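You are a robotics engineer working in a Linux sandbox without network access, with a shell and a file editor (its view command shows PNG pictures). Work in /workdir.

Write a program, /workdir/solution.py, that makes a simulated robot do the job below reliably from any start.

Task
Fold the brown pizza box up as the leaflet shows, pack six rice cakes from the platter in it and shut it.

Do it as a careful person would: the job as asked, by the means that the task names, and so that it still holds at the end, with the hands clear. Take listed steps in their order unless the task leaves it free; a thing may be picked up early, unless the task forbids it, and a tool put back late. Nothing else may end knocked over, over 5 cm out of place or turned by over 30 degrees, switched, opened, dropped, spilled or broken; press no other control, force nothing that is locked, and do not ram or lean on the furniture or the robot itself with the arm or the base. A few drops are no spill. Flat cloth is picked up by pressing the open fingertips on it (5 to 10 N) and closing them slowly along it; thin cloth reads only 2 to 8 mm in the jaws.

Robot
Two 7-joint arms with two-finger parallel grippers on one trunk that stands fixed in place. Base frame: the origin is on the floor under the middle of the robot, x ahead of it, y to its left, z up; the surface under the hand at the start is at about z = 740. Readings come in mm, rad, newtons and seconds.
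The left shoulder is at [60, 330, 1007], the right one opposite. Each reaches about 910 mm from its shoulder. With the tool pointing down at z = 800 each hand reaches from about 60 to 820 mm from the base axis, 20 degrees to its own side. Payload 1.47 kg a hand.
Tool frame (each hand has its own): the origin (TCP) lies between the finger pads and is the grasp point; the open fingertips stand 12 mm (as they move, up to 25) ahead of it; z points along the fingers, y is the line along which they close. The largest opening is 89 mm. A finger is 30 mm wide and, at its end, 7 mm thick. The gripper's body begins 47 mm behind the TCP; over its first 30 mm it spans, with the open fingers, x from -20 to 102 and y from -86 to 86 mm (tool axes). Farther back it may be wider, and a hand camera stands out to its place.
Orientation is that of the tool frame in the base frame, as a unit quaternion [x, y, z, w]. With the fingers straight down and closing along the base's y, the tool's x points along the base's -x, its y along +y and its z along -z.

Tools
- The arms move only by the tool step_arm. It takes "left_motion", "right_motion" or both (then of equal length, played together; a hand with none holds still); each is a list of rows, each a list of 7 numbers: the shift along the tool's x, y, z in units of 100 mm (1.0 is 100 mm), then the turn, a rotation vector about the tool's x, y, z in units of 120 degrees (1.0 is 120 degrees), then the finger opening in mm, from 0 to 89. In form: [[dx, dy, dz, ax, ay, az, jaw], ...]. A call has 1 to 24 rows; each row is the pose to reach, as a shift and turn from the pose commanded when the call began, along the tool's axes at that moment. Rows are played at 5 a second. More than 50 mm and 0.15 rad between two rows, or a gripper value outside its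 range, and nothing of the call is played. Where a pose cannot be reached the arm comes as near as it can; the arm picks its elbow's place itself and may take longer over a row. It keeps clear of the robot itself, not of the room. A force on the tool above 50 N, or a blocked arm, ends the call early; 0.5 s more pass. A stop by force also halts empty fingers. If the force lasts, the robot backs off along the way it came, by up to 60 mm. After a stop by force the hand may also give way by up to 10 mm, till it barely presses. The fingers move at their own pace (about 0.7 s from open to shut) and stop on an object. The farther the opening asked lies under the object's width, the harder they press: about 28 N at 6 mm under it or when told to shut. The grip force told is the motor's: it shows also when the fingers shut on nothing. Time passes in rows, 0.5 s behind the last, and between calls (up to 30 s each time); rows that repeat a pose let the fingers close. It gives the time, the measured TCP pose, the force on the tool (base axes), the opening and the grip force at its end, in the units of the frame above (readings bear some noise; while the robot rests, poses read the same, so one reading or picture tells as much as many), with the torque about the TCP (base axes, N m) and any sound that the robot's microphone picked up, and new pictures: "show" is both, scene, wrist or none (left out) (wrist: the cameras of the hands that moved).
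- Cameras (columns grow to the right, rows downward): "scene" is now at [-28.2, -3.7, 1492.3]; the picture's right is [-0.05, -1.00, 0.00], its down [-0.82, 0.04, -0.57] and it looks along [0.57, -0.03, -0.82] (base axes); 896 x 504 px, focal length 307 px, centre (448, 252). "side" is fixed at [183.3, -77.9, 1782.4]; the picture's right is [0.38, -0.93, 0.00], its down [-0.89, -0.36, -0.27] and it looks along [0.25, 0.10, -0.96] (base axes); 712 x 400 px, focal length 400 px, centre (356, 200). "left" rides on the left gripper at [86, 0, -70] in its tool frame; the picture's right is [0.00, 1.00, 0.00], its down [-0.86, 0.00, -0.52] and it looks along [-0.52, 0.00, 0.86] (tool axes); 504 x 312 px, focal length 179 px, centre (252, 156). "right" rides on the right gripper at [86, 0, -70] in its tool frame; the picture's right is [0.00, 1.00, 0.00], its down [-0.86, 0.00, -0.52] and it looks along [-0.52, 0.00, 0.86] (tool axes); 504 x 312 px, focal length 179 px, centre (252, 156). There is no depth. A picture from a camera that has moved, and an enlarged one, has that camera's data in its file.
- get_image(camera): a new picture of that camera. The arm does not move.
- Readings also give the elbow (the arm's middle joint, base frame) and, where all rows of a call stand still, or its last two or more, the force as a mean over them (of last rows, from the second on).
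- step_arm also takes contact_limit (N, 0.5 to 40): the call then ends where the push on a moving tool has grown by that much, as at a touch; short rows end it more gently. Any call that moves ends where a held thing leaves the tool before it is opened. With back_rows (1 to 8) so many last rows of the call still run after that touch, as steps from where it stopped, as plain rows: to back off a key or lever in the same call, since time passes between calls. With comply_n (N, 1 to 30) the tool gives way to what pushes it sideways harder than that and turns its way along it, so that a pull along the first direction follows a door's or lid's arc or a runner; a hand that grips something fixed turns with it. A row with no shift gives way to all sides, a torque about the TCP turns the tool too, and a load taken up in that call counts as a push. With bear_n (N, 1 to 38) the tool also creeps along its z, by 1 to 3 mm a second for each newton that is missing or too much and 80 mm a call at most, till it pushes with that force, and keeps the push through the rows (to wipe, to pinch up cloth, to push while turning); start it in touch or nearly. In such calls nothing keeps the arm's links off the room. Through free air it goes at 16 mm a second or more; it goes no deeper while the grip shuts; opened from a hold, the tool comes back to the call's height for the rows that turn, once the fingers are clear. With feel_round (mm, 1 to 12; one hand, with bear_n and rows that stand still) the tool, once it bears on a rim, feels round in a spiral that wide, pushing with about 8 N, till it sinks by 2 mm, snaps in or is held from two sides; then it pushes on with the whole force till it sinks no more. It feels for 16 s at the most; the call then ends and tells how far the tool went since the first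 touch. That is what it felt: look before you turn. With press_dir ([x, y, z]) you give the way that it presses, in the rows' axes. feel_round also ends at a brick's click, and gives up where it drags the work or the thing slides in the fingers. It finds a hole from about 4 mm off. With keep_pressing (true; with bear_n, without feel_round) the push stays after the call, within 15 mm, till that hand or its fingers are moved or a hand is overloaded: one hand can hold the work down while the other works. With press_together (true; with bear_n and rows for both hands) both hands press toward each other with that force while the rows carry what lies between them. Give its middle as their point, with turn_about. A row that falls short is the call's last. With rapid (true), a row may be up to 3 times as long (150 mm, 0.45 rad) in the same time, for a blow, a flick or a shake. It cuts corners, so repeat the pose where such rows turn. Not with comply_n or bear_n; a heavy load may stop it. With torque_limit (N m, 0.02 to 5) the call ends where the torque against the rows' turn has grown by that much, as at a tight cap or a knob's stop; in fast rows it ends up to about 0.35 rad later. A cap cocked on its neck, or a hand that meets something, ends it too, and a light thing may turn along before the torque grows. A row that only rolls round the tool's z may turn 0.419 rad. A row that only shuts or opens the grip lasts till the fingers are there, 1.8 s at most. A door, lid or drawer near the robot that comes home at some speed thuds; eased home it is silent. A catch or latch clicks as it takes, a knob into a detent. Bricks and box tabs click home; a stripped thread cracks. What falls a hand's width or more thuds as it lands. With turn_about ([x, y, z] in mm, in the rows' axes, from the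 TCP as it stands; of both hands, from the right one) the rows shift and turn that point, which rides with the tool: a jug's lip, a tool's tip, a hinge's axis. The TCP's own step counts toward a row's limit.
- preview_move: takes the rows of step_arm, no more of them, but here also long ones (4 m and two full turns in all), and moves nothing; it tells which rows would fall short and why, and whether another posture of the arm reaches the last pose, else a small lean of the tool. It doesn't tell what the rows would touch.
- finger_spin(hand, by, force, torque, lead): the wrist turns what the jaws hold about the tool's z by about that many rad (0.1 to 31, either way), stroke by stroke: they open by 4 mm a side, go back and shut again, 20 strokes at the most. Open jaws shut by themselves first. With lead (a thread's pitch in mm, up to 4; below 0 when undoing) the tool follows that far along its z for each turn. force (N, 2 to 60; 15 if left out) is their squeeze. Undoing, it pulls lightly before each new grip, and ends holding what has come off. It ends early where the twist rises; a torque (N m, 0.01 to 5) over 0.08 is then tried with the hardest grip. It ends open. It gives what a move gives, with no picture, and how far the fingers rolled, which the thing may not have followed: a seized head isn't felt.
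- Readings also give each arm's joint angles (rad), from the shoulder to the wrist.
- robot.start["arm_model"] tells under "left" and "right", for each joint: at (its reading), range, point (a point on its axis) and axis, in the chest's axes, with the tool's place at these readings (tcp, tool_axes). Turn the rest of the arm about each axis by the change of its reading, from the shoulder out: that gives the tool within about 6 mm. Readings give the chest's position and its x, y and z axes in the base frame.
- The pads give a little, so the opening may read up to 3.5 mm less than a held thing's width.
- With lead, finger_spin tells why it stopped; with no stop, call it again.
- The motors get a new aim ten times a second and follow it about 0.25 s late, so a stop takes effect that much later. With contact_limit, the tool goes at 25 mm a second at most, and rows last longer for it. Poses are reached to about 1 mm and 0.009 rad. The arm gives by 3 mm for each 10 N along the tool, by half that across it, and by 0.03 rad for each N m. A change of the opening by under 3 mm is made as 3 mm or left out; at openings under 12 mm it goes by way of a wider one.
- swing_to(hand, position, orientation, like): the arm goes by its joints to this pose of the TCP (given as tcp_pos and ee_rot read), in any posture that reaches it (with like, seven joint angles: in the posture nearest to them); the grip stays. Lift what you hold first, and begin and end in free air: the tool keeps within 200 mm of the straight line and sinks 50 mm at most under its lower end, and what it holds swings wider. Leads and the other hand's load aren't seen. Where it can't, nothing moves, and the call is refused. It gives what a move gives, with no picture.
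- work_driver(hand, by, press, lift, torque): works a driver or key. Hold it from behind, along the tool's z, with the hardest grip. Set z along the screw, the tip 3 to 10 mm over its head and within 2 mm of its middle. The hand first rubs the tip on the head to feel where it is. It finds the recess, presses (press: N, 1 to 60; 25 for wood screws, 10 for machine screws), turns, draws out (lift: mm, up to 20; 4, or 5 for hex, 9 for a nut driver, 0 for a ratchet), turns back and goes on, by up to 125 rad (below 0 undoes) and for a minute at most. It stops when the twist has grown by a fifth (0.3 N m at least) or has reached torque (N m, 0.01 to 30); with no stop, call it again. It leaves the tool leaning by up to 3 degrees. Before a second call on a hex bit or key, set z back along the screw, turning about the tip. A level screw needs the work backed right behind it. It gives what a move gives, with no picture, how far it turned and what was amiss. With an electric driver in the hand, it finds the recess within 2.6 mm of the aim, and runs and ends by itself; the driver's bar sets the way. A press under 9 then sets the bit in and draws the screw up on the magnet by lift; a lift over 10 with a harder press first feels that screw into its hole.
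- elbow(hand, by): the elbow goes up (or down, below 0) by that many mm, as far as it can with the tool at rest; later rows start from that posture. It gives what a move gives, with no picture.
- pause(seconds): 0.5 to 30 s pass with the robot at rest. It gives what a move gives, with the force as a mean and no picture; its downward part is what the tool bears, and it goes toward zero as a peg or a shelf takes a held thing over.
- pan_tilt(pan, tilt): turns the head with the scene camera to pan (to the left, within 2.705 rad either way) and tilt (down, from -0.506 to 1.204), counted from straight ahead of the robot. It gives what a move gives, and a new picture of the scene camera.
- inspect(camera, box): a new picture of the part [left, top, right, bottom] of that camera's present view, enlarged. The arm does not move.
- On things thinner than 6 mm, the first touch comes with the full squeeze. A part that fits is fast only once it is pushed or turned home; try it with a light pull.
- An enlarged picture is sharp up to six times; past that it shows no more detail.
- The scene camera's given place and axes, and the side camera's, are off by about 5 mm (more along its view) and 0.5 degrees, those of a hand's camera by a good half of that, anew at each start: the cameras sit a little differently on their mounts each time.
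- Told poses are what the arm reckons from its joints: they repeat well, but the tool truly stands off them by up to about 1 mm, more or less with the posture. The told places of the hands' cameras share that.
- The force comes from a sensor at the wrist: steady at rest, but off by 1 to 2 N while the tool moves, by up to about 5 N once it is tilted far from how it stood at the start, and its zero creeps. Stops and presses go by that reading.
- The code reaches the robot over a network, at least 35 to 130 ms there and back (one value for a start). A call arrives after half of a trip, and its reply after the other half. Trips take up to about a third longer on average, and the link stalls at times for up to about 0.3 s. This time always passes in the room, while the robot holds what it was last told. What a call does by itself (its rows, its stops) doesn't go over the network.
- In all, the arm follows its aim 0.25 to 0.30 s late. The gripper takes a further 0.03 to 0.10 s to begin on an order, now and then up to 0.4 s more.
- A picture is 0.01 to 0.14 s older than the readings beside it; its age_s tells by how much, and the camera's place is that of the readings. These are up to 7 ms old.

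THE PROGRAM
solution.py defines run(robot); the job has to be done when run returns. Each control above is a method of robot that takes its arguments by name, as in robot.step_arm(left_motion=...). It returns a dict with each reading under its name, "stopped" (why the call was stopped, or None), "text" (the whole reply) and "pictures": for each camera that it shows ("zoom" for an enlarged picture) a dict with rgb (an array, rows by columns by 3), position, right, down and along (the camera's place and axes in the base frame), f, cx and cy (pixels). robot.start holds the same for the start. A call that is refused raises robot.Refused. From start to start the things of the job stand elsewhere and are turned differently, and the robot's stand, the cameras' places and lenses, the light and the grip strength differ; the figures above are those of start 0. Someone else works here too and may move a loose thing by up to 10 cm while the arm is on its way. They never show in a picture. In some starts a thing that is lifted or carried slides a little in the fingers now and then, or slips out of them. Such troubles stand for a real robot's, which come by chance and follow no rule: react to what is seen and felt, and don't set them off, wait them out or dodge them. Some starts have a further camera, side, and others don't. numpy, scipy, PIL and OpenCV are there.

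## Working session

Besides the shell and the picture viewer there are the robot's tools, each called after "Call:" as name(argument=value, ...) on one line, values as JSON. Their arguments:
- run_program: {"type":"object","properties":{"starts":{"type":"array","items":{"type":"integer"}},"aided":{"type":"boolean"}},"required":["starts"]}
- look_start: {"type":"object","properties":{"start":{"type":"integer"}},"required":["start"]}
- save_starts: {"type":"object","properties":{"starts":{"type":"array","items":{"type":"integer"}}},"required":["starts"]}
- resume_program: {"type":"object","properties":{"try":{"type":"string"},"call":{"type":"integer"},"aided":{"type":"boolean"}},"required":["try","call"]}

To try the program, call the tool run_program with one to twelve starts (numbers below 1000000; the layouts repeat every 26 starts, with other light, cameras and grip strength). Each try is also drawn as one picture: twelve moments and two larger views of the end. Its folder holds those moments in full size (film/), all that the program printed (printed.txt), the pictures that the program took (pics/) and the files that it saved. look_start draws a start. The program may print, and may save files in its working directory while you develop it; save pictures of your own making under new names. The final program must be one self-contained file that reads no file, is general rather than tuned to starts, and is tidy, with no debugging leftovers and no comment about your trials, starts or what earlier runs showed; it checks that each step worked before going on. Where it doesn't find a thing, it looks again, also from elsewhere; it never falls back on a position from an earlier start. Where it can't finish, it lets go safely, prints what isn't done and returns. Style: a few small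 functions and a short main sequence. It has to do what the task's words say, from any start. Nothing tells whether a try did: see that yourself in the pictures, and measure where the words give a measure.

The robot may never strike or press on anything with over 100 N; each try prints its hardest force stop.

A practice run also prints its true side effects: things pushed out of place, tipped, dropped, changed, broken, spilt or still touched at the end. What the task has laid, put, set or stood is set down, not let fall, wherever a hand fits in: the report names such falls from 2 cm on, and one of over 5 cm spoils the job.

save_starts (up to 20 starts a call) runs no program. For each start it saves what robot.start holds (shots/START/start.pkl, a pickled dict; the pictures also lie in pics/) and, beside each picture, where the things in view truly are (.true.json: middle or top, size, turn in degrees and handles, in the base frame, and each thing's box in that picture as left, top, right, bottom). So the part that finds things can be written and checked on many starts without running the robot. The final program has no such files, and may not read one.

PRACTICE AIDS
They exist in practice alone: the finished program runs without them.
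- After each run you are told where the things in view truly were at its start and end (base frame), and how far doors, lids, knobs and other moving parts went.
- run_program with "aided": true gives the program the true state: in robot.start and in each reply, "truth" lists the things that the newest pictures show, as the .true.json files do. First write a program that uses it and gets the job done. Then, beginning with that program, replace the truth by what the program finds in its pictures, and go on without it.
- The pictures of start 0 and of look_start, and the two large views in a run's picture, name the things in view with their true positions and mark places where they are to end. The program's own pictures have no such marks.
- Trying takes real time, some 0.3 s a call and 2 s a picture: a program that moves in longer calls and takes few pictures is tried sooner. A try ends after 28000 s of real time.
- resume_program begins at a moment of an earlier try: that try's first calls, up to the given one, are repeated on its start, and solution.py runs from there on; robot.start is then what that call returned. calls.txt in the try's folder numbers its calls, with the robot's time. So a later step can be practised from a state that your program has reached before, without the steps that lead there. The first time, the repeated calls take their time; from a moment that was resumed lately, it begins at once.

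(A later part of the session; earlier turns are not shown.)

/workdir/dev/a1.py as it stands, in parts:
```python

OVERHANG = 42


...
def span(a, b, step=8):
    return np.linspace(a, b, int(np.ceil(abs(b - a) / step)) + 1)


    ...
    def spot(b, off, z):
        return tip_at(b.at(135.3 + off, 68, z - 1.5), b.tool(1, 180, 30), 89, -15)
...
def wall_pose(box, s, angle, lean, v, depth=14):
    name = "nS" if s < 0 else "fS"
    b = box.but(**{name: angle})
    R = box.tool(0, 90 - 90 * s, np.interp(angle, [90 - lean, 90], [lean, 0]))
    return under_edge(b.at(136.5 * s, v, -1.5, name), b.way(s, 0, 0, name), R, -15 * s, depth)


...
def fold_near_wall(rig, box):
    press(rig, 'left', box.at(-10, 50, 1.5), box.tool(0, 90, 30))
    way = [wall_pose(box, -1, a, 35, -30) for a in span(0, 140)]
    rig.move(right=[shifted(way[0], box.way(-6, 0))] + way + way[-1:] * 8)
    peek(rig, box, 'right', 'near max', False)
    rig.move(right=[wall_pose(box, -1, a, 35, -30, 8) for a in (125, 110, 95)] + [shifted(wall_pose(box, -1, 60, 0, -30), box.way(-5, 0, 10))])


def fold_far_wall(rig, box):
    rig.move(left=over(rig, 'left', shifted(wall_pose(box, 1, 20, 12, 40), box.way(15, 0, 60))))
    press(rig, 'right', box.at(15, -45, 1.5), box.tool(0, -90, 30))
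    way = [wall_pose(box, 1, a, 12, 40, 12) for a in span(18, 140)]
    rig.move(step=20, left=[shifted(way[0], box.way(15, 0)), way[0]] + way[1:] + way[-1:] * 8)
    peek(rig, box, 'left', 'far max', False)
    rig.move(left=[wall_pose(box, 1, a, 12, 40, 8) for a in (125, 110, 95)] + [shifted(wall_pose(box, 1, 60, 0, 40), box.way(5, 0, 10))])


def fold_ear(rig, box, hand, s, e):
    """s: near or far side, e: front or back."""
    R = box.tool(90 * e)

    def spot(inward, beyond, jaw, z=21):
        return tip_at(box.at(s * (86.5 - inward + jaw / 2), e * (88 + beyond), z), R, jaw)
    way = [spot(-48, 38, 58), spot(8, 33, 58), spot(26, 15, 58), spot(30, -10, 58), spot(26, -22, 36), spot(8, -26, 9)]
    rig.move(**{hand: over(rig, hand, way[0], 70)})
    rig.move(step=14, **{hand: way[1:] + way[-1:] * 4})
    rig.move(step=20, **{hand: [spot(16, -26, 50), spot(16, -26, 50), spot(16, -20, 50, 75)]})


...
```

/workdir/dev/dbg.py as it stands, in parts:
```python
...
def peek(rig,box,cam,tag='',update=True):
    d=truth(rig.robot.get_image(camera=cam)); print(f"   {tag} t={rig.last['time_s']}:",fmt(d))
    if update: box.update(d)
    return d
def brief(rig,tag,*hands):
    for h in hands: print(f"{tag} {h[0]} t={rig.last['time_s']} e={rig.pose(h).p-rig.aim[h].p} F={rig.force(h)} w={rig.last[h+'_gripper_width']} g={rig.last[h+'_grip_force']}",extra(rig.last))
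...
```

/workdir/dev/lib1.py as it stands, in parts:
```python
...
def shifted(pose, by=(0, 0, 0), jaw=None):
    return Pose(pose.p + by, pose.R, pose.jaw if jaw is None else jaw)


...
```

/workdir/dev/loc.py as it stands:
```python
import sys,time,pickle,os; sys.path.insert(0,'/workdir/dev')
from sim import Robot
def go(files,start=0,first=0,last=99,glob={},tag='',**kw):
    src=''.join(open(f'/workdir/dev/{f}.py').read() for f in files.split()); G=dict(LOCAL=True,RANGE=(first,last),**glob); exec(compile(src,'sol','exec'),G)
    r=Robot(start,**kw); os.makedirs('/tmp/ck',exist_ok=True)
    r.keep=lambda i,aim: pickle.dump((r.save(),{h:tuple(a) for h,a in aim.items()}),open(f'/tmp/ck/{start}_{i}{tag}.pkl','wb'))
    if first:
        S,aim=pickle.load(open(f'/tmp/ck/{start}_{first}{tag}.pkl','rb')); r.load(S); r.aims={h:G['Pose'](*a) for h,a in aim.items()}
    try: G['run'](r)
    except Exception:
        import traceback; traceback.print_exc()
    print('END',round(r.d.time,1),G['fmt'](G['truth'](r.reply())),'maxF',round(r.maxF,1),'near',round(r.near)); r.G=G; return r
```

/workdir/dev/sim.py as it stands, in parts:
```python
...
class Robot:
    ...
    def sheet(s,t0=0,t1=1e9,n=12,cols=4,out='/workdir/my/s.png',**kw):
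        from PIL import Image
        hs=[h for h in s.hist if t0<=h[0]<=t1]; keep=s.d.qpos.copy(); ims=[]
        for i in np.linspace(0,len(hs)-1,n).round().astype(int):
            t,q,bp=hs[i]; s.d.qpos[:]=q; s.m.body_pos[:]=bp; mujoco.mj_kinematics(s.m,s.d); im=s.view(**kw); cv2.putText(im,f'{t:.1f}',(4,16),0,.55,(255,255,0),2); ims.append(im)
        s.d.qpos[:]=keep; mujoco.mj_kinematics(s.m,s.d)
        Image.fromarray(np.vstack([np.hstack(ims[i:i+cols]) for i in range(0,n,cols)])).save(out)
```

View /workdir/my/s.png

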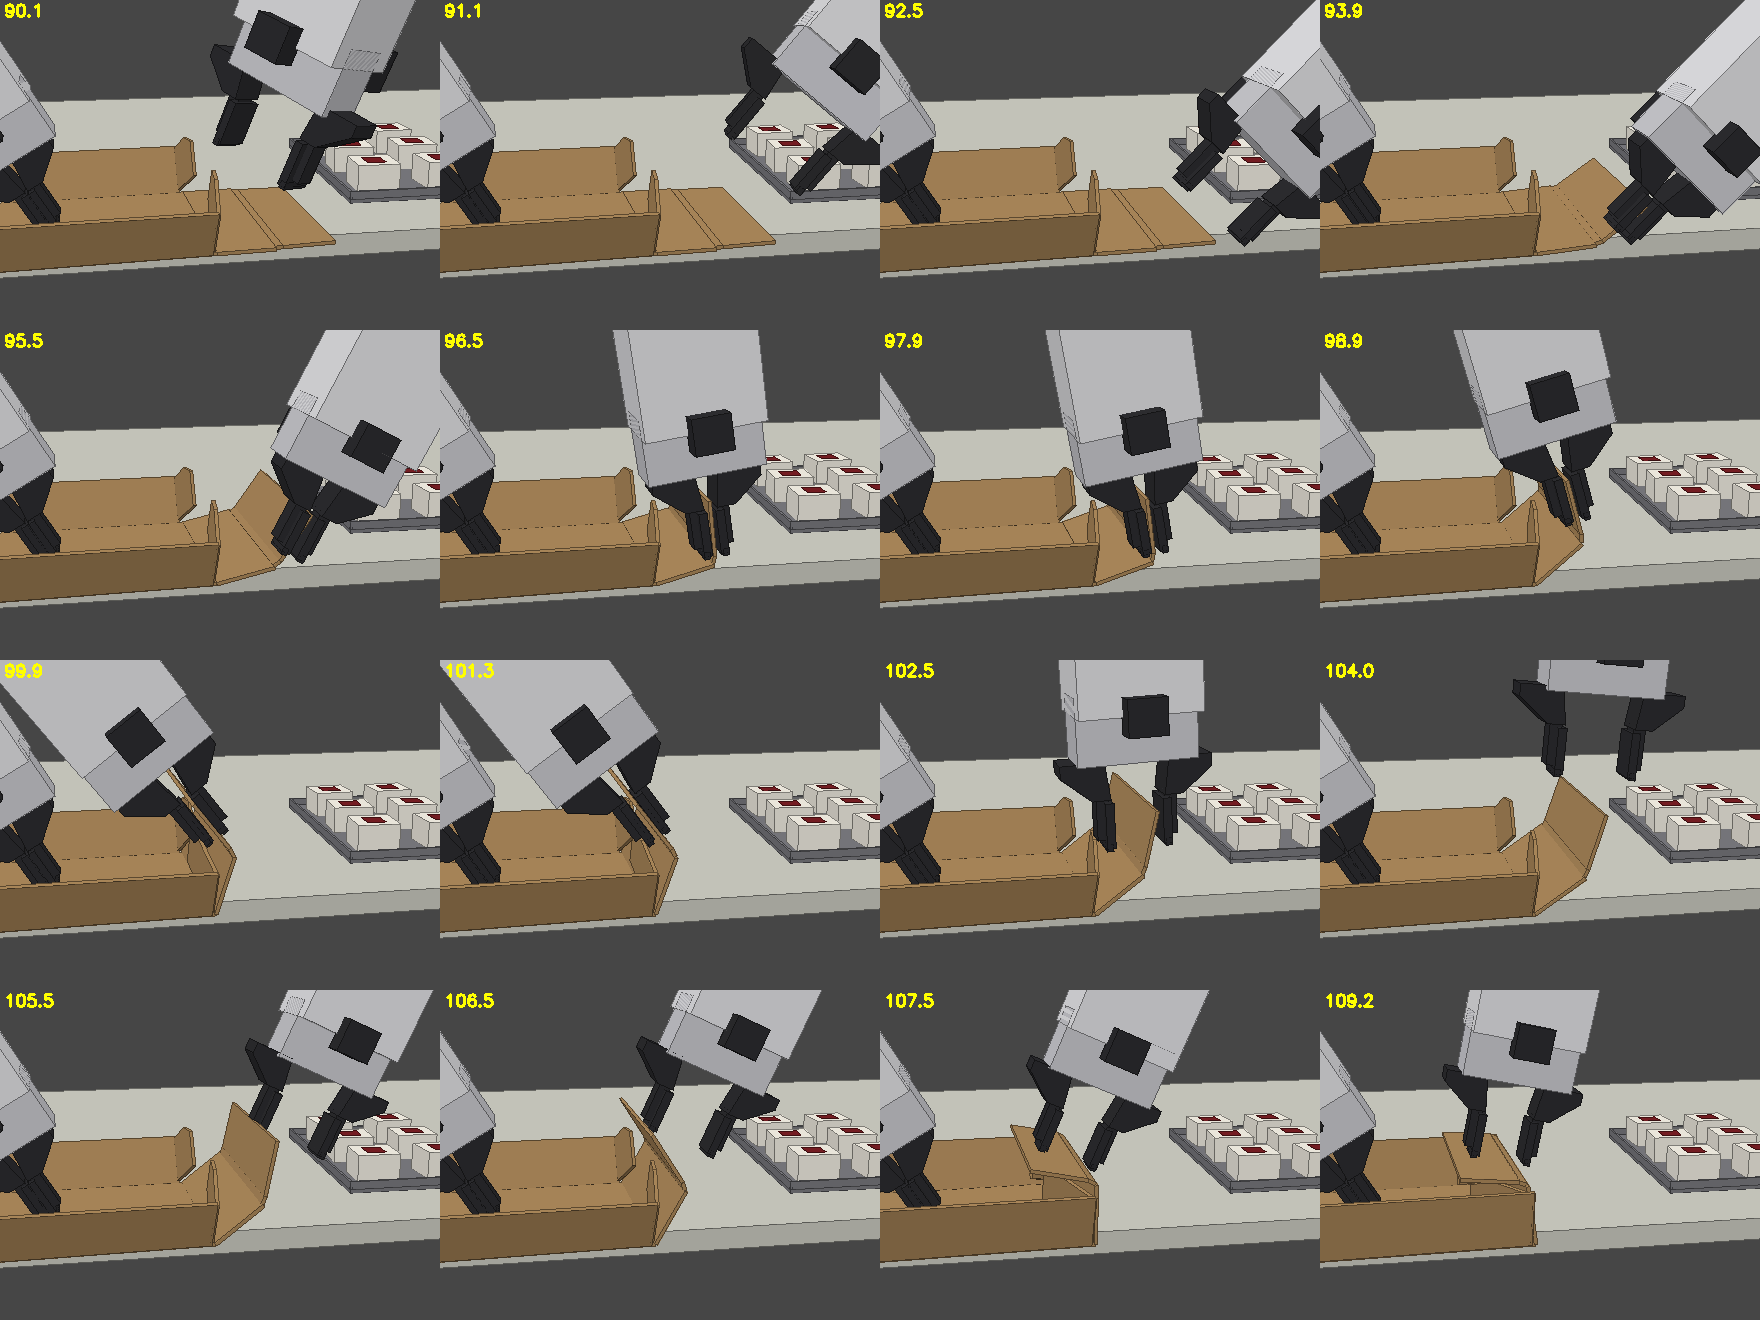

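```bash
cd /workdir/runs; for d in 00[5-9]* 01[0-2]*; do echo "== $d"; (cat $d/log.txt 2>/dev/null || cat $d/printed.txt) | grep -E "(nS|fS|left side|right side)[=': ]+1[0-9][0-9]" -A2 | cut -c1-220 | head -30; done
```

```text
== 005_start0
== 006_start0
== 007_start0
== 008_start0
== 009_start0
== 010_start0
== 011_start0
== 012_start0
```

```bash
cd /workdir/runs; for d in 00[5-9]* 01[0-2]*; do echo "== $d"; wc -l $d/*.txt | head -3; done; head -c 1500 008*/printed.txt
```

```text
== 005_start0
  31 005_start0/calls.txt
   9 005_start0/printed.txt
  40 total
== 006_start0
  47 006_start0/calls.txt
  50 006_start0/printed.txt
  97 total
== 007_start0
  52 007_start0/calls.txt
  47 007_start0/log.txt
   0 007_start0/printed.txt
== 008_start0
  81 008_start0/calls.txt
  19 008_start0/log.txt
   0 008_start0/printed.txt
== 009_start0
  42 009_start0/calls.txt
  36 009_start0/log.txt
   0 009_start0/printed.txt
== 010_start0
  53 010_start0/calls.txt
  41 010_start0/log.txt
   0 010_start0/printed.txt
== 011_start0
  77 011_start0/calls.txt
  54 011_start0/log.txt
   0 011_start0/printed.txt
== 012_start0
  70 012_start0/calls.txt
  66 012_start0/log.txt
   0 012_start0/printed.txt
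```

```bash
cd /workdir/runs; for d in 009* 010* 011*; do echo "== $d"; cut -c1-170 $d/log.txt | grep -v "F=" | head -36; done
```

```text
== 009_start0
narrow
      BW=0 LID=-0 box=([467.0, 117.0, 741.0], 0.0, 0) fBE=0 fS=0 fW=0 nBE=0 nFE=0 nS=1
     rel BW=0 LID=-0 box=([467.0, 117.0, 741.0], 0.0, 0) fBE=0 fS=0 fW=0 nBE=0 nFE=0 nS=1
     flat BW=0 LID=-0 box=([467.0, 117.0, 741.0], 0.0, 0) fBE=0 fS=0 fW=0 nBE=0 nFE=0 nS=1
outer
      BW=0 FW=-0 LID=-0 box=([467.0, 116.0, 741.0], 0.0, 0) fBE=0 fS=0 nBE=0 nFE=0 nS=1
     rel BW=0 LID=-0 box=([467.0, 116.0, 741.0], 0.0, 0) fBE=0 fS=0 fW=0 nBE=0 nFE=0 nS=1
== 010_start0
      BW=0 LID=-0 box=([469.0, 117.0, 741.0], 1.0, 0) fBE=0 fS=0 fW=0 nBE=0 nFE=0 nS=0
      BW=0 LID=-0 box=([469.0, 117.0, 741.0], 1.0, 0) fBE=0 fS=0 fW=0 nBE=0 nFE=0 nS=0
      BW=0 LID=-0 box=([469.0, 117.0, 741.0], 1.0, 0) fBE=0 fS=0 fW=0 nBE=0 nFE=0 nS=0
      BW=0 FW=0 LID=-0 box=([469.0, 117.0, 741.0], 1.0, 0) fBE=0 fS=0 nBE=0 nFE=0 nS=0
     rel BW=0 LID=-0 box=([469.0, 117.0, 741.0], 1.0, 0) fBE=0 fS=0 fW=0 nBE=0 nFE=0 nS=0
     at60 BW=0 FW=0 LID=-0 box=([469.0, 117.0, 741.0], 1.0, 0) fBE=0 fS=0 nBE=0 nFE=0 nS=0
     rel60 BW=0 LID=-0 box=([469.0, 117.0, 741.0], 1.0, 0) fBE=0 fS=0 fW=0 nBE=0 nFE=0 nS=0
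     at75 BW=0 FW=0 LID=-0 box=([469.0, 117.0, 741.0], 1.0, 0) fBE=0 fS=0 nBE=0 nFE=0 nS=0
     rel75 BW=0 LID=-0 box=([469.0, 117.0, 741.0], 1.0, 0) fBE=0 fS=0 fW=0 nBE=0 nFE=0 nS=0
     at90 BW=0 FW=0 LID=-0 box=([469.0, 117.0, 741.0], 1.0, 0) fBE=0 fS=0 nBE=0 nFE=0 nS=0
     rel90 BW=0 LID=-0 box=([469.0, 117.0, 741.0], 1.0, 0) fBE=0 fS=0 fW=0 nBE=0 nFE=0 nS=0
     at105 BW=0 FW=0 LID=-0 box=([469.0, 117.0, 741.0], 1.0, 0) fBE=0 fS=0 nBE=0 nFE=0 nS=0
     rel105 BW=0 FW=0 LID=-0 box=([469.0, 117.0, 741.0], 1.0, 0) fBE=0 fS=0 nBE=0 nFE=0 nS=0
     at120 BW=0 FW=0 LID=-0 box=([469.0, 117.0, 741.0], 1.0, 0) fBE=0 fS=0 nBE=0 nFE=0 nS=0
     rel120 BW=0 FW=0 LID=-0 box=([469.0, 117.0, 741.0], 1.0, 0) fBE=0 fS=0 nBE=0 nFE=0 nS=0
     at135 BW=0 FW=0 WT=-0 box=([469.0, 117.0, 741.0], 1.0, 0) fBE=0 fS=0 nBE=0 nFE=0 nS=0
     rel135 BW=0 FW=0 LID=-0 box=([469.0, 117.0, 741.0], 1.0, 0) fBE=0 fS=0 nBE=0 nFE=0 nS=0
     later BW=0 FW=0 LID=-0 box=([469.0, 117.0, 741.0], 1.0, 0) fBE=0 fS=0 nBE=0 nFE=0 nS=0
== 011_start0
narrow 3 2
      BW=0 LID=-0 box=([465.0, 116.0, 741.0], 0.0, 0) fBE=0 fS=0 fW=0 nBE=0 nFE=0 nS=1
narrow 6 1.5
      BW=0 LID=-0 box=([466.0, 116.0, 741.0], 0.0, 0) fBE=0 fS=0 fW=0 nBE=0 nFE=0 nS=1
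narrow 4 7
      BW=0 LID=-0 box=([466.0, 116.0, 741.0], 0.0, 0) fBE=0 fS=0 fW=0 nBE=0 nFE=-0 nS=1
outer 3 7
      BW=0 LID=-0 box=([467.0, 116.0, 741.0], 0.0, 0) fBE=0 fS=0 fW=0 nBE=0 nFE=-0 nS=1
outer 6 1.5
      BW=0 LID=-0 box=([468.0, 116.0, 741.0], 1.0, 0) fBE=0 fS=0 fW=0 nBE=0 nFE=-0 nS=0
inner 4 2
      BW=0 FW=-0 LID=-0 box=([468.0, 116.0, 741.0], 1.0, 0) fBE=0 fS=0 nBE=0 nFE=-0 nS=0
```

```bash
cd /workdir/runs; cut -c1-190 012*/log.txt | grep -v "F=" | head -50; grep -E "nS=[0-9]{2,3}" 011*/log.txt 014*/log.txt | cut -c1-200 | head -40
```

```text
      BW=-0 FW=0 IW=-0 LID=0 WT=-0 box=([457.0, 117.0, 741.0], 0.0, 0) fW=0 nFE=0 nW=0
      BW=-0 FW=0 IW=-0 LID=0 WT=-0 box=([438.0, 117.0, 741.0], 0.0, 0) fW=0 nFE=0 nW=0
      BW=-0 FW=0 IW=-0 LID=0 WT=-0 box=([411.0, 118.0, 741.0], 0.0, 0) fW=0 nFE=0 nW=0
      BW=-0 FW=0 IW=-0 LID=0 WT=-0 box=([411.0, 118.0, 742.0], 1.0, 0) fW=0 nFE=0 nW=0
      BW=-0 FL=0 LID=0 box=([411.0, 119.0, 742.0], 0.0, 0) fW=0 nBE=0 nFE=0 nS=-0 nW=0
      BW=-0 FL=0 LID=0 box=([411.0, 119.0, 746.0], 0.0, 2) fW=0 nBE=0 nFE=0 nS=-2 nW=0
      BW=-1 FL=0 LID=1 box=([385.0, 119.0, 811.0], 1.0, 38) fBE=0 fW=0 nBE=0 nS=-4 nW=0
      BW=-0 FL=0 LID=0 box=([412.0, 119.0, 742.0], 0.0, 0) fW=0 nBE=0 nFE=0 nS=-1 nW=0
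    ["right joints allow a turn about the tool's z of: [1.396, -2.269]"]
     at10 BW=2 LID=-0 box=([415.0, 118.0, 744.0], 1.0, 2) fBE=2 fS=0 fW=0 nBE=1 nFE=0 nS=13
     rel10 BW=0 LID=-0 box=([415.0, 118.0, 741.0], 1.0, 0) fBE=1 fS=0 fW=0 nBE=1 nFE=0 nS=1
     at20 BW=3 LID=-0 box=([416.0, 118.0, 747.0], 2.0, 3) fBE=3 fS=0 fW=0 nBE=2 nFE=0 nS=15
     rel20 BW=0 LID=-0 box=([416.0, 118.0, 741.0], 1.0, 0) fBE=1 fS=0 fW=0 nBE=1 nFE=0 nS=1
     at30 BW=4 LID=-0 box=([417.0, 117.0, 748.0], 2.0, 4) fBE=4 fS=0 fW=0 nBE=3 nFE=0 nS=20
     rel30 BW=0 LID=-0 box=([417.0, 117.0, 741.0], 2.0, 0) fBE=1 fS=0 fW=0 nBE=1 nFE=0 nS=6
     at45 BW=1 LID=-0 box=([419.0, 117.0, 743.0], 3.0, 1) fBE=1 fS=0 fW=0 nBE=1 nFE=0 nS=37
     rel45 BW=0 LID=-0 box=([418.0, 118.0, 741.0], 2.0, 0) fBE=1 fS=0 fW=0 nBE=1 nFE=0 nS=16
     at60 BW=0 LID=-0 box=([420.0, 117.0, 741.0], 4.0, 0) fBE=1 fS=0 fW=0 nBE=1 nFE=0 nS=50
     rel60 BW=0 LID=-0 box=([420.0, 117.0, 741.0], 4.0, 0) fBE=1 fS=0 fW=0 nBE=1 nFE=0 nS=23
     at75 BW=0 LID=-0 box=([421.0, 117.0, 741.0], 4.0, 0) fBE=1 fS=0 fW=0 nBE=1 nFE=0 nS=60
     rel75 BW=0 LID=-0 box=([422.0, 117.0, 741.0], 4.0, 0) fBE=1 fS=0 fW=0 nBE=1 nFE=0 nS=29
     at90 BW=0 FW=0 LID=-0 box=([421.0, 117.0, 741.0], 4.0, 0) fBE=1 fS=0 nBE=1 nFE=0 nS=27
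     rel90 BW=0 LID=-0 box=([421.0, 117.0, 741.0], 4.0, 0) fBE=1 fS=0 fW=0 nBE=1 nFE=0 nS=27
     at105 BW=0 FW=0 LID=-0 box=([421.0, 117.0, 741.0], 4.0, 0) fBE=1 fS=0 nBE=1 nFE=0 nS=27
     rel105 BW=0 LID=-0 box=([421.0, 117.0, 741.0], 4.0, 0) fBE=1 fS=0 fW=0 nBE=1 nFE=0 nS=27
     at120 BW=0 FW=-0 LID=-0 box=([421.0, 117.0, 741.0], 4.0, 0) fBE=1 fS=0 nBE=1 nFE=0 nS=27
     rel120 BW=0 FW=-0 LID=-0 box=([421.0, 117.0, 741.0], 4.0, 0) fBE=1 fS=0 nBE=1 nFE=0 nS=27
     at135 BW=0 FW=-0 LID=-0 box=([421.0, 117.0, 741.0], 4.0, 0) fBE=1 fS=0 nBE=1 nFE=0 nS=27
     rel135 BW=0 FW=-0 LID=-0 box=([421.0, 117.0, 741.0], 4.0, 0) fBE=1 fS=0 nBE=1 nFE=0 nS=27
     later BW=0 FW=-0 LID=-0 box=([421.0, 117.0, 741.0], 4.0, 0) fBE=1 fS=0 nBE=1 nFE=0 nS=27
014_start0/log.txt:     at95 box=([406.0, 118.0, 741.0], 1.0, 0) nS=90
014_start0/log.txt:     rel95 box=([406.0, 118.0, 741.0], 1.0, 0) nS=45
014_start0/log.txt:     at120 box=([407.0, 118.0, 741.0], 1.0, 0) nS=115
014_start0/log.txt:     rel120 box=([407.0, 118.0, 741.0], 1.0, 0) nS=58
014_start0/log.txt:     at145 box=([407.0, 118.0, 741.0], 1.0, 0) nBE=-4 nFE=-4 nS=137
014_start0/log.txt:     rel145 box=([407.0, 118.0, 741.0], 1.0, 0) nS=70
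014_start0/log.txt:     at170 box=([407.0, 118.0, 741.0], 1.0, 0) nBE=-37 nFE=-37 nS=150
014_start0/log.txt:     rel170 box=([408.0, 118.0, 741.0], 1.0, 0) nBE=-28 nFE=-28 nS=81
```

```bash
cd /workdir/runs; cut -c1-200 014_start0/log.txt | tail -40; echo; cut -c1-200 014_start26/log.txt | tail -32;  echo; cut -c1-200 014_start52/log.txt | tail -30
```

```text
     dragged box=([405.0, 118.0, 741.0], 1.0, 0)
hold l p=[393.6 180.1 766.1] e=[ 3.5  0.7 12.1] F=[-5.9  1.7 29. ] w=0.0 g=22.6  
th95 r p=[302.8  97.5 800.3] e=[-2.3 -0.5 -0.4] F=[-3.9 -1.  -1.1] w=0.0 g=21.6  
     at95 box=([406.0, 118.0, 741.0], 1.0, 0) nS=90
rel r p=[262.1  97.8 770.7] e=[ 0.4 -0.2  0.5] F=[-0.2 -0.5  0. ] w=0.0 g=22.9  
     rel95 box=([406.0, 118.0, 741.0], 1.0, 0) nS=45
th120 r p=[318.3  97.3 797.2] e=[-2.4 -0.7  0.4] F=[-4.4 -2.3  1.3] w=0.0 g=22.2  
     at120 box=([407.0, 118.0, 741.0], 1.0, 0) nS=115
rel r p=[271.2  98.2 779.2] e=[0.2 0.2 0.3] F=[-0.5 -0.6  0. ] w=0.0 g=22.7  
     rel120 box=([407.0, 118.0, 741.0], 1.0, 0) nS=58
th145 r p=[329.8  98.5 789.9] e=[-3.5  0.5  2.9] F=[-6.5 -3.4  5.5] w=0.0 g=21.9  
     at145 box=([407.0, 118.0, 741.0], 1.0, 0) nBE=-4 nFE=-4 nS=137
rel r p=[281.2  97.9 789.1] e=[ 0.1 -0.1  0.4] F=[ 0.1 -0.7  0. ] w=0.0 g=22.8  
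     rel145 box=([407.0, 118.0, 741.0], 1.0, 0) nS=70
th170 r p=[335.6  98.6 783.8] e=[-4.1  0.6 10.5] F=[-13.6 -10.3  23.1] w=0.0 g=21.9  
     at170 box=([407.0, 118.0, 741.0], 1.0, 0) nBE=-37 nFE=-37 nS=150
rel r p=[293.7  98.  797.6] e=[0.2 0.  0.9] F=[ 0.4 -0.1  0.3] w=0.0 g=22.1  
     rel170 box=([408.0, 118.0, 741.0], 1.0, 0) nBE=-28 nFE=-28 nS=81

     dragged box=([463.0, 117.0, 741.0], 0.0, 0)
hold l p=[257.5 146.7 900.3] e=[-190.6  -31.7  146.3] F=[ 0.  -0.4  0.7] w=0.0 g=18.5  
th95 r p=[ 442.3 -352.7  942.1] e=[  79.2 -449.7  141.4] F=[ 0.3 -0.5 -0.3] w=0.0 g=17.7  
     at95 box=([463.0, 117.0, 741.0], 0.0, 0)
wait r p=[ 442.3 -352.   942. ] e=[  79.2 -449.   141.3] F=[ 0.2 -0.4  0.1] w=0.0 g=18.2  
rel r p=[ 471.  -385.5  911.2] e=[ 152.3 -482.5  141. ] F=[-0.1  0.   0. ] w=0.0 g=17.9  
     rel95 box=([463.0, 117.0, 741.0], 0.0, 0)
th95 r p=[ 441.9 -352.3  941.6] e=[  78.8 -449.3  140.9] F=[ 0.7 -0.2 -0.1] w=0.0 g=18.2  
     at95 box=([463.0, 117.0, 741.0], 0.0, 0)
rel r p=[ 471.7 -385.9  911.1] e=[ 153.  -482.9  140.9] F=[ 0.1  0.4 -0.2] w=0.0 g=17.8  
     rel95 box=([463.0, 117.0, 741.0], 0.0, 0)
th120 r p=[ 432.6 -341.6  937.7] e=[  54.9 -438.6  140.9] F=[0.1 0.  0. ] w=0.0 g=17.8  
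     at120 box=([463.0, 117.0, 741.0], 0.0, 0)
wait r p=[ 432.8 -341.6  937.7] e=[  55.1 -438.6  140.9] F=[0.1 0.1 0. ] w=0.0 g=18.0  
rel r p=[ 465.4 -379.8  919.9] e=[ 138.4 -476.8  141. ] F=[-0.3  0.2  0.1] w=0.0 g=17.7  
     rel120 box=([463.0, 117.0, 741.0], 0.0, 0)

     dragged box=([463.0, 117.0, 741.0], 0.0, 0)
hold l p=[304.8 124.  864.7] e=[-143.3  -54.4  110.7] F=[0.  0.1 0.5] w=0.0 g=19.0  
th175 r p=[ 382.4 -297.7  905. ] e=[ -13.8 -394.7  134.8] F=[ 0.4 -0.2  0.2] w=0.0 g=20.7  
     at175 box=([463.0, 117.0, 741.0], 0.0, 0)
rel r p=[ 411.3 -330.9  932.7] e=[  59.1 -427.9  134.8] F=[0.4 0.1 0.5] w=0.0 g=20.1  
     rel175 box=([463.0, 117.0, 741.0], 0.0, 0)
     later box=([463.0, 117.0, 741.0], 0.0, 0)
```

```bash
cd /workdir/runs; for d in 015_start0 015_start12 015_start2 015_start26; do echo == $d; cut -c1-160 $d/log.txt | grep -v "F=" | tail -22; done; cat ../dev/x1.py | sed -n 1,53p | cut -c1-220
```

```text
== 015_start0
   dragged t=11.3: x=396 y=116 yaw=0.0
   at90 t=21.4: x=398 y=116 yaw=1.0 nS=86
   rel t=30.2: x=398 y=116 yaw=1.0 nS=49
   at90 t=33.1: x=398 y=116 yaw=1.0 nS=89
   rel t=35.4: x=398 y=116 yaw=1.0 nS=49
   at90 t=38.3: x=398 y=116 yaw=1.0 nS=88
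   rel t=40.6: x=398 y=116 yaw=1.0 nS=50
== 015_start12
   dragged t=12.3: x=545 y=114 yaw=1.0
   up t=24.4: x=547 y=116 yaw=0.0 nW=3 BW=35 LID=11
   rel t=26.4: x=548 y=116 yaw=0.0 BW=6
   rel t=26.4: x=548 y=116 yaw=0.0 BW=6
   at70 t=33.0: x=548 y=115 yaw=0.0 FL=2 BW=60 LID=12
   rel t=35.4: x=548 y=115 yaw=0.0 BW=21
   at100 t=38.9: x=548 y=115 yaw=0.0 BW=92 LID=10
   rel t=41.9: x=548 y=115 yaw=0.0 BW=36
   end t=41.9: x=548 y=115 yaw=0.0 BW=36
== 015_start2
   dragged t=12.8: x=544 y=115 yaw=1.0
   at60 t=24.5: x=541 y=114 yaw=-4.0 nW=10 LID=11
   rel t=26.2: x=531 y=115 yaw=-8.0 nW=8 LID=12
   at90 t=29.5: x=515 y=117 yaw=-18.0 nW=44 LID=16
== 015_start26
   dragged t=10.7: x=395 y=116 yaw=0.0
   at132 t=21.7: x=398 y=115 yaw=1.0 nS=123
   rel t=24.3: x=398 y=115 yaw=1.0 nS=62
   at60 t=28.7: x=398 y=115 yaw=1.0 nFE=47 nS=78
   rel t=30.4: x=398 y=115 yaw=1.0 nFE=32 nS=66
   at90 t=33.0: x=398 y=115 yaw=1.0 nFE=90 nS=70
   rel t=34.8: x=398 y=115 yaw=1.0 nFE=44 nS=63
   at130 t=37.9: x=398 y=115 yaw=1.0 nFE=132 nS=60
   rel t=39.9: x=398 y=115 yaw=1.0 nFE=66 nS=54
   at165 t=43.5: x=398 y=115 yaw=1.0 nFE=172 nS=49
   rel t=45.8: x=398 y=115 yaw=1.0 nFE=91 nS=48

def drag(rig, box, x):
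    def spot(b, off, z): return tip_at(b.at(135.3+off,68,z-1.5),b.tool(1.5,180,30),89,-15)
    rig.swing('left',spot(box,15,60)); brief(rig,'swing','left')
    rig.swing('right',Pose(vec(420,-200,900),tool(0),0)); brief(rig,'swing','right')
    rig.move(step=15,left=spot(box,15,-1)); brief(rig,'down','left')
    rig.move(step=20,left=[spot(box.but(x=x,yaw=0),0,-1),spot(box.but(x=x,yaw=0),8,40)]); brief(rig,'pulled','left')
def hold(rig,hand,P,R,x=0,y=0):
    rig.move(**{hand:[shifted(rig.aim[hand],Z*40),touch(P+Z*60,R,-Z),touch(P+Z*6,R,-Z)]})
    rig.move(step=5,**{hand:touch(P-Z*9,R,-Z)}); brief(rig,'hold',hand)
def under(box,name,u,v,th):
    b=box.but(**{name:th}); lean=np.interp(th,[55,90],[35,0])
    return tip_at(b.at(u,v,-1.5,name)-15*box.but(**{name:max(th,55)}).way(-1,0,0,name),turn(X,-20*(name=='nW'))*box.tool(0,180,lean),0,15)
def ear(box,name,th):
    b=box.but(**{name:th}); R=box.tool(0); n=b.way(0,0,1,name); n[2]=0; n/=np.linalg.norm(n); m=np.abs(R.inv().apply(n))
    P=b.at(-128,-88-38,-1.5,name); return tip_at(P-n*max(15*m[0]+7*m[1],8.5*m[0]+13*m[1])-Z*15,R)
def run(robot):
    rig=Rig(robot); var=globals().get('VAR',{307:0,384:1,389:2,392:3}.get(round(robot.start['pictures']['scene']['f']),2))
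    box=Box(truth(robot.start)); edge=thing(robot.start,'platter')[0]['centre'][0]-200
    drag(rig,box,edge+95); peek(rig,box,'left','dragged')
    def folds(hand,fn,name,seq,low=0):
        last=low
        for th,wait in seq:
            rig.move(**{hand:[fn(t) for t in np.r_[np.arange(last,th,9),th]]}); brief(rig,f'at{th}',hand); peek(rig,box,hand,f'at{th}')
            if wait: rig.last=robot.pause(seconds=wait); brief(rig,'waited',hand)
            last=max(low,th*.5-14)
            rig.move(**{hand:[fn(t) for t in np.r_[np.arange(th,last,-14),last]]}); peek(rig,box,hand,'rel')
    if var in(0,1):
        hold(rig,'left',box.at(-15,50,1.5),tool(0,90,30),y=7)
        f=under(box,'nS',-136.5,-20,0)
        rig.move(right=[shifted(f,vec(-35,0,70)),shifted(f,vec(-25,0,-3)),shifted(f,vec(-4,0,0))])
        folds('right',lambda t:under(box,'nS',-136.5,-20,t),'nS',[(90,6),(90,0),(90,0)] if var==0 else [(132,0)])
        if var==1:
            f=ear(box,'nFE',-15); rig.move(right=[shifted(rig.aim['right'],vec(-10,0,30)),shifted(f,Z*30),f])
            folds('right',lambda t:ear(box,'nFE',t),'nFE',[(60,0),(90,0),(130,0),(165,0)],-5)
    if var==2:
        rig.move(left=Pose(vec(480,450,900),tool(0),0)); hold(rig,'right',box.at(-20,160,1.5),tool(0,-90,35),y=-7)
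        f=under(box,'nW',-124,265,0)
        rig.move(left=[shifted(rig.aim['left'],Z*40),shifted(f,vec(-35,0,70)),shifted(f,vec(-25,0,-3)),shifted(f,vec(-4,0,0))])
        folds('left',lambda t:under(box,'nW',-124,265,t),'nW',[(60,0),(90,0),(130,0)])
    if var==3:
        rig.move(left=Pose(vec(480,450,900),tool(0),0)); hold(rig,'right',box.at(-15,0,1.5),tool(0,-90,35),y=-7)
        def lift(t):
            b=box.but(BW=t,LID=min(t,8)); R=turn(X,-20)*box.tool(0,180,38)
            return tip_at(b.at(-124,250,-1.5,'LID')+R.apply(Z)*17,R,0,15)
        f=lift(0); rig.move(left=[shifted(rig.aim['left'],Z*40),shifted(f,vec(-45,0,70)),shifted(f,vec(-35,0,-3)),shifted(f,vec(-4,0,0))])
        rig.move(left=[lift(t) for t in range(0,37,4)]); brief(rig,'up','left'); peek(rig,box,'left','up')
        rig.move(left=[lift(t) for t in (28,20,14)]+[shifted(lift(10),vec(-30,0,0)),shifted(lift(10),vec(-30,0,90))]); peek(rig,box,'left','rel'); peek(rig,box,'scene','rel')
        def push(t):
            b=box.but(BW=t,LID=0,FL=0); c=box.but(BW=max(t,55),LID=0,FL=0)
            return tip_at(b.at(0,354,-1.5,'FL')-20*c.way(0,1,0,'FL'),box.tool(270,90,np.interp(t,[55,90],[35,0])),0,15)
        f=push(8); rig.move(left=[shifted(f,vec(0,40,90)),shifted(f,vec(0,30,0)),f])
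        folds('left',push,'BW',[(70,0),(100,0)],8); peek(rig,box,'scene','end')
```

```bash
cd /workdir/dev; python3 - <<'E'
s=open('a1.py').read()
s=s.replace("way = [wall_pose(box, -1, a, 35, -30) for a in span(0, 140)]","way = [wall_pose(box, -1, a, 35, -30, np.interp(a, [90, 130], [14, 10])) for a in span(0, OVERFOLD)]")
s=s.replace("way = [wall_pose(box, 1, a, 12, 40, 12) for a in span(18, 140)]","way = [wall_pose(box, 1, a, 12, 40, np.interp(a, [90, 130], [12, 10])) for a in span(18, OVERFOLD)]")
s=s.replace("for a in (125, 110, 95)] + [shifted(wall_pose(box, -1, 60, 0, -30)","for a in (145, 130, 115, 100)] + [shifted(wall_pose(box, -1, 75, 0, -30)")
s=s.replace("for a in (125, 110, 95)] + [shifted(wall_pose(box, 1, 60, 0, 40)","for a in (145, 130, 115, 100)] + [shifted(wall_pose(box, 1, 75, 0, 40)")
s=s.replace("OVERHANG = 42","OVERHANG = 42\nOVERFOLD = 165")
s=s.replace("way = [spot(-48, 38, 58), spot(8, 33, 58), spot(26, 15, 58), spot(30, -10, 58), spot(26, -22, 36), spot(8, -26, 9)]","way = [spot(-56, 34, 40), spot(5, 32, 40), spot(25, 15, 40), spot(29, -10, 36), spot(24, -22, 27), spot(7, -26, 8)]")
s=s.replace("[spot(16, -26, 50), spot(16, -26, 50), spot(16, -20, 50, 75)]","[spot(16, -26, 32), spot(16, -26, 32), spot(16, -20, 32, 70)]")
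s=s.replace("peek(rig, box, 'right', 'near max', False)","peek(rig, box, 'right', 'near max', False); brief(rig, 'max', 'right')").replace("peek(rig, box, 'left', 'far max', False)","peek(rig, box, 'left', 'far max', False); brief(rig, 'max', 'left')")
open('a1.py','w').write(s)
E
time python3 -c "
from loc import *
r=go('lib1 dbg a1 main1',2,2,back=.45)
r.sheet(104,1e9,12,4,az=170,el=15,dist=600,at=[480,10,800])"
```

```text
press left [-0.   0.3 18.9]
   near max t=34.8: x=503 y=117 yaw=1.3 nS=162 fS=18 nFE=-90 nBE=-90
max r t=34.8 e=[-4.5 -0.3  9.1] F=[-8.4 -0.5 16.8] w=-1.0 g=17.8 
   == 2 fold_near_wall t=36.4: x=503 y=117 yaw=1.3 nS=87 fS=18 nFE=-76 nBE=-77
press right [ 0.  -0.3 18.9]
   far max t=48.9: x=502 y=117 yaw=1.8 nS=87 fS=157 nFE=-76 fFE=-88 nBE=-77 fBE=-88
max l t=48.9 e=[ 1.9 -0.   4.7] F=[ 4.6  0.  11.7] w=-1.0 g=17.8 
  [sim 49.2] rightcam touches fFE 5.6 N
   == 3 fold_far_wall t=50.5: x=501 y=117 yaw=1.8 nS=87 fS=150 nFE=-76 fFE=-83 nBE=-77 fBE=-79
  [sim 51.1] rightcam touches fFE 6.5 N
  [sim 54.2] rightcam touches fFE 5.8 N
   ear t=59.1: x=492 y=86 yaw=-2.6 nS=87 fS=86 nFE=-76 fFE=-74 nBE=-77 fBE=-82
   ear t=66.6: x=498 y=67 yaw=9.3 nS=87 fS=86 nFE=-76 fFE=-74 nBE=-90 fBE=-82
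   == 4 back_ears t=66.6: x=498 y=67 yaw=9.3 nS=87 fS=86 nFE=-76 fFE=-74 nBE=-90 fBE=-82
press left [-0.1  0.3 19. ]
   ear t=81.2: x=494 y=88 yaw=20.4 nS=87 fS=86 nFE=-76 fFE=-90 nBE=-90 fBE=-82
   ear t=88.7: x=491 y=110 yaw=10.1 nS=87 fS=86 nFE=-91 fFE=-90 nBE=-90 fBE=-82
   == 5 front_ears t=88.7: x=491 y=110 yaw=10.1 nS=87 fS=86 nFE=-91 fFE=-90 nBE=-90 fBE=-82
   fork t=93.2: x=491 y=109 yaw=10.1 nS=87 fS=86 nFE=-91 fFE=-90 nBE=-90 fBE=-82
   max t=97.4: x=492 y=119 yaw=8.9 nS=87 fS=86 nFE=-91 fFE=-90 nBE=-90 fBE=-82
max r t=97.4 e=[ 0. -0.  0.] F=[0. 0. 0.] w=7.0 g=0 
  [sim 99.4] arm axes 121 mm apart
  [sim 99.8] hands 3 mm apart: leftbody rightbody
   raised t=100.9: x=492 y=118 yaw=8.9 nS=87 fS=86 nFE=-91 fFE=-90 nBE=-90 fBE=-82
max r t=100.9 e=[-0.  0.  0.] F=[0. 0. 0.] w=7.0 g=0 
   == 6 crease_front t=103.5: x=492 y=118 yaw=8.9 nS=87 fS=86 nFE=-91 fFE=-90 nBE=-90 fBE=-82
   half t=108.3: x=492 y=118 yaw=8.9 nS=87 fS=86 nFE=-91 fFE=-90 nBE=-90 fBE=-82
  [sim 108.6] hands 19 mm apart: leftpalm rightl0
click r t=110.3 e=[-0.  0. -0.] F=[0. 0. 0.] w=-1.0 g=17.8 
   == 7 roll_front t=110.3: x=492 y=118 yaw=8.9 nS=87 fS=86 nFE=-91 fFE=-90 nBE=-90 fBE=-82
END 110.4 x=492 y=118 yaw=8.9 nS=87 fS=86 nFE=-91 fFE=-90 nBE=-90 fBE=-82 maxF 42.6 near 0
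real	0m17.348s
user	0m17.148s
sys	0m0.172s
```

```bash
cd /workdir/dev; sed -i 's/^OVERFOLD = 165/OVERFOLD = 148/' a1.py; time python3 -c "
from loc import *
r=go('lib1 dbg a1 main1',2,2,back=.42)
r.sheet(104,1e9,12,4,az=170,el=15,dist=600,at=[480,10,800])"
```

```text
press left [-0.   0.3 18.9]
   near max t=34.4: x=504 y=118 yaw=1.6 nS=139 fS=18 nFE=-10 nBE=-11
max r t=34.4 e=[-7.  -0.5  9. ] F=[-17.6  -1.4  22.7] w=-1.0 g=17.7 
   == 2 fold_near_wall t=36.0: x=504 y=118 yaw=1.6 nS=79 fS=18
press right [ 0.  -0.3 18.9]
   far max t=48.1: x=502 y=117 yaw=2.1 nS=79 fS=135 fFE=-5 fBE=-6
max l t=48.1 e=[4.9 0.2 5.9] F=[12.2  0.5 14.7] w=-1.0 g=17.8 
   == 3 fold_far_wall t=49.7: x=502 y=117 yaw=2.2 nS=79 fS=76
   ear t=58.3: x=486 y=105 yaw=8.3 nS=79 fS=76 fBE=4
   ear t=66.0: x=500 y=102 yaw=5.1 nS=79 fS=76 fBE=4
   == 4 back_ears t=66.0: x=500 y=102 yaw=5.1 nS=79 fS=76 fBE=4
press left [-0.   0.3 19. ]
   ear t=81.0: x=478 y=111 yaw=-2.1 nS=79 fS=76 fFE=3 fBE=4
   ear t=88.7: x=494 y=116 yaw=3.1 nS=79 fS=76 fFE=3 fBE=4
   == 5 front_ears t=88.7: x=494 y=116 yaw=3.1 nS=79 fS=76 fFE=3 fBE=4
   fork t=93.6: x=493 y=116 yaw=3.1 nS=79 fS=76 fFE=3 fBE=4
   max t=97.8: x=493 y=128 yaw=0.9 nS=59 fS=71 fFE=3 fBE=4 WT=15 IW=72
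max r t=97.8 e=[-1.1 -2.6  3.7] F=[0.  3.1 9.1] w=9.6 g=24 
  [sim 100.0] arm axes 124 mm apart
  [sim 100.2] hands 19 mm apart: leftbody rightbody
   raised t=101.3: x=493 y=127 yaw=1.0 nS=59 fS=69 fFE=3 fBE=4 WT=4 IW=33
max r t=101.3 e=[ 0. -0.  0.] F=[0. 0. 0.] w=7.0 g=0.0 
   == 6 crease_front t=103.9: x=493 y=127 yaw=1.0 nS=59 fS=69 fFE=3 fBE=4 WT=4 IW=33
   half t=108.7: x=493 y=127 yaw=1.0 nS=59 fS=69 fFE=3 fBE=4 WT=4 IW=33
click r t=110.7 e=[-0. -0. -0.] F=[0. 0. 0.] w=-1.0 g=17.8 
   == 7 roll_front t=110.7: x=493 y=127 yaw=1.0 nS=59 fS=69 fFE=3 fBE=4 WT=4 IW=33
END 110.8 x=493 y=127 yaw=1.0 nS=59 fS=69 fFE=3 fBE=4 WT=4 IW=33 maxF 45.4 near 0
real	0m14.815s
user	0m14.902s
sys	0m0.095s
```

```bash
cd /workdir/dev; time python3 -c "
from loc import *
r=go('lib1 dbg a1 main1',2,4,5,back=.42)
r.sheet(50,58,12,4,az=80,el=35,dist=600,at=[560,190,780])"
```

```text
   ear t=58.3: x=486 y=105 yaw=8.3 nS=79 fS=76 fBE=4
   ear t=66.1: x=501 y=102 yaw=5.2 nS=79 fS=76 fBE=4
   == 4 back_ears t=66.1: x=501 y=102 yaw=5.2 nS=79 fS=76 fBE=4
END 66.3 x=501 y=102 yaw=5.2 nS=79 fS=76 fBE=4 maxF 39.3 near 30
real	0m3.847s
user	0m3.947s
sys	0m0.072s
```

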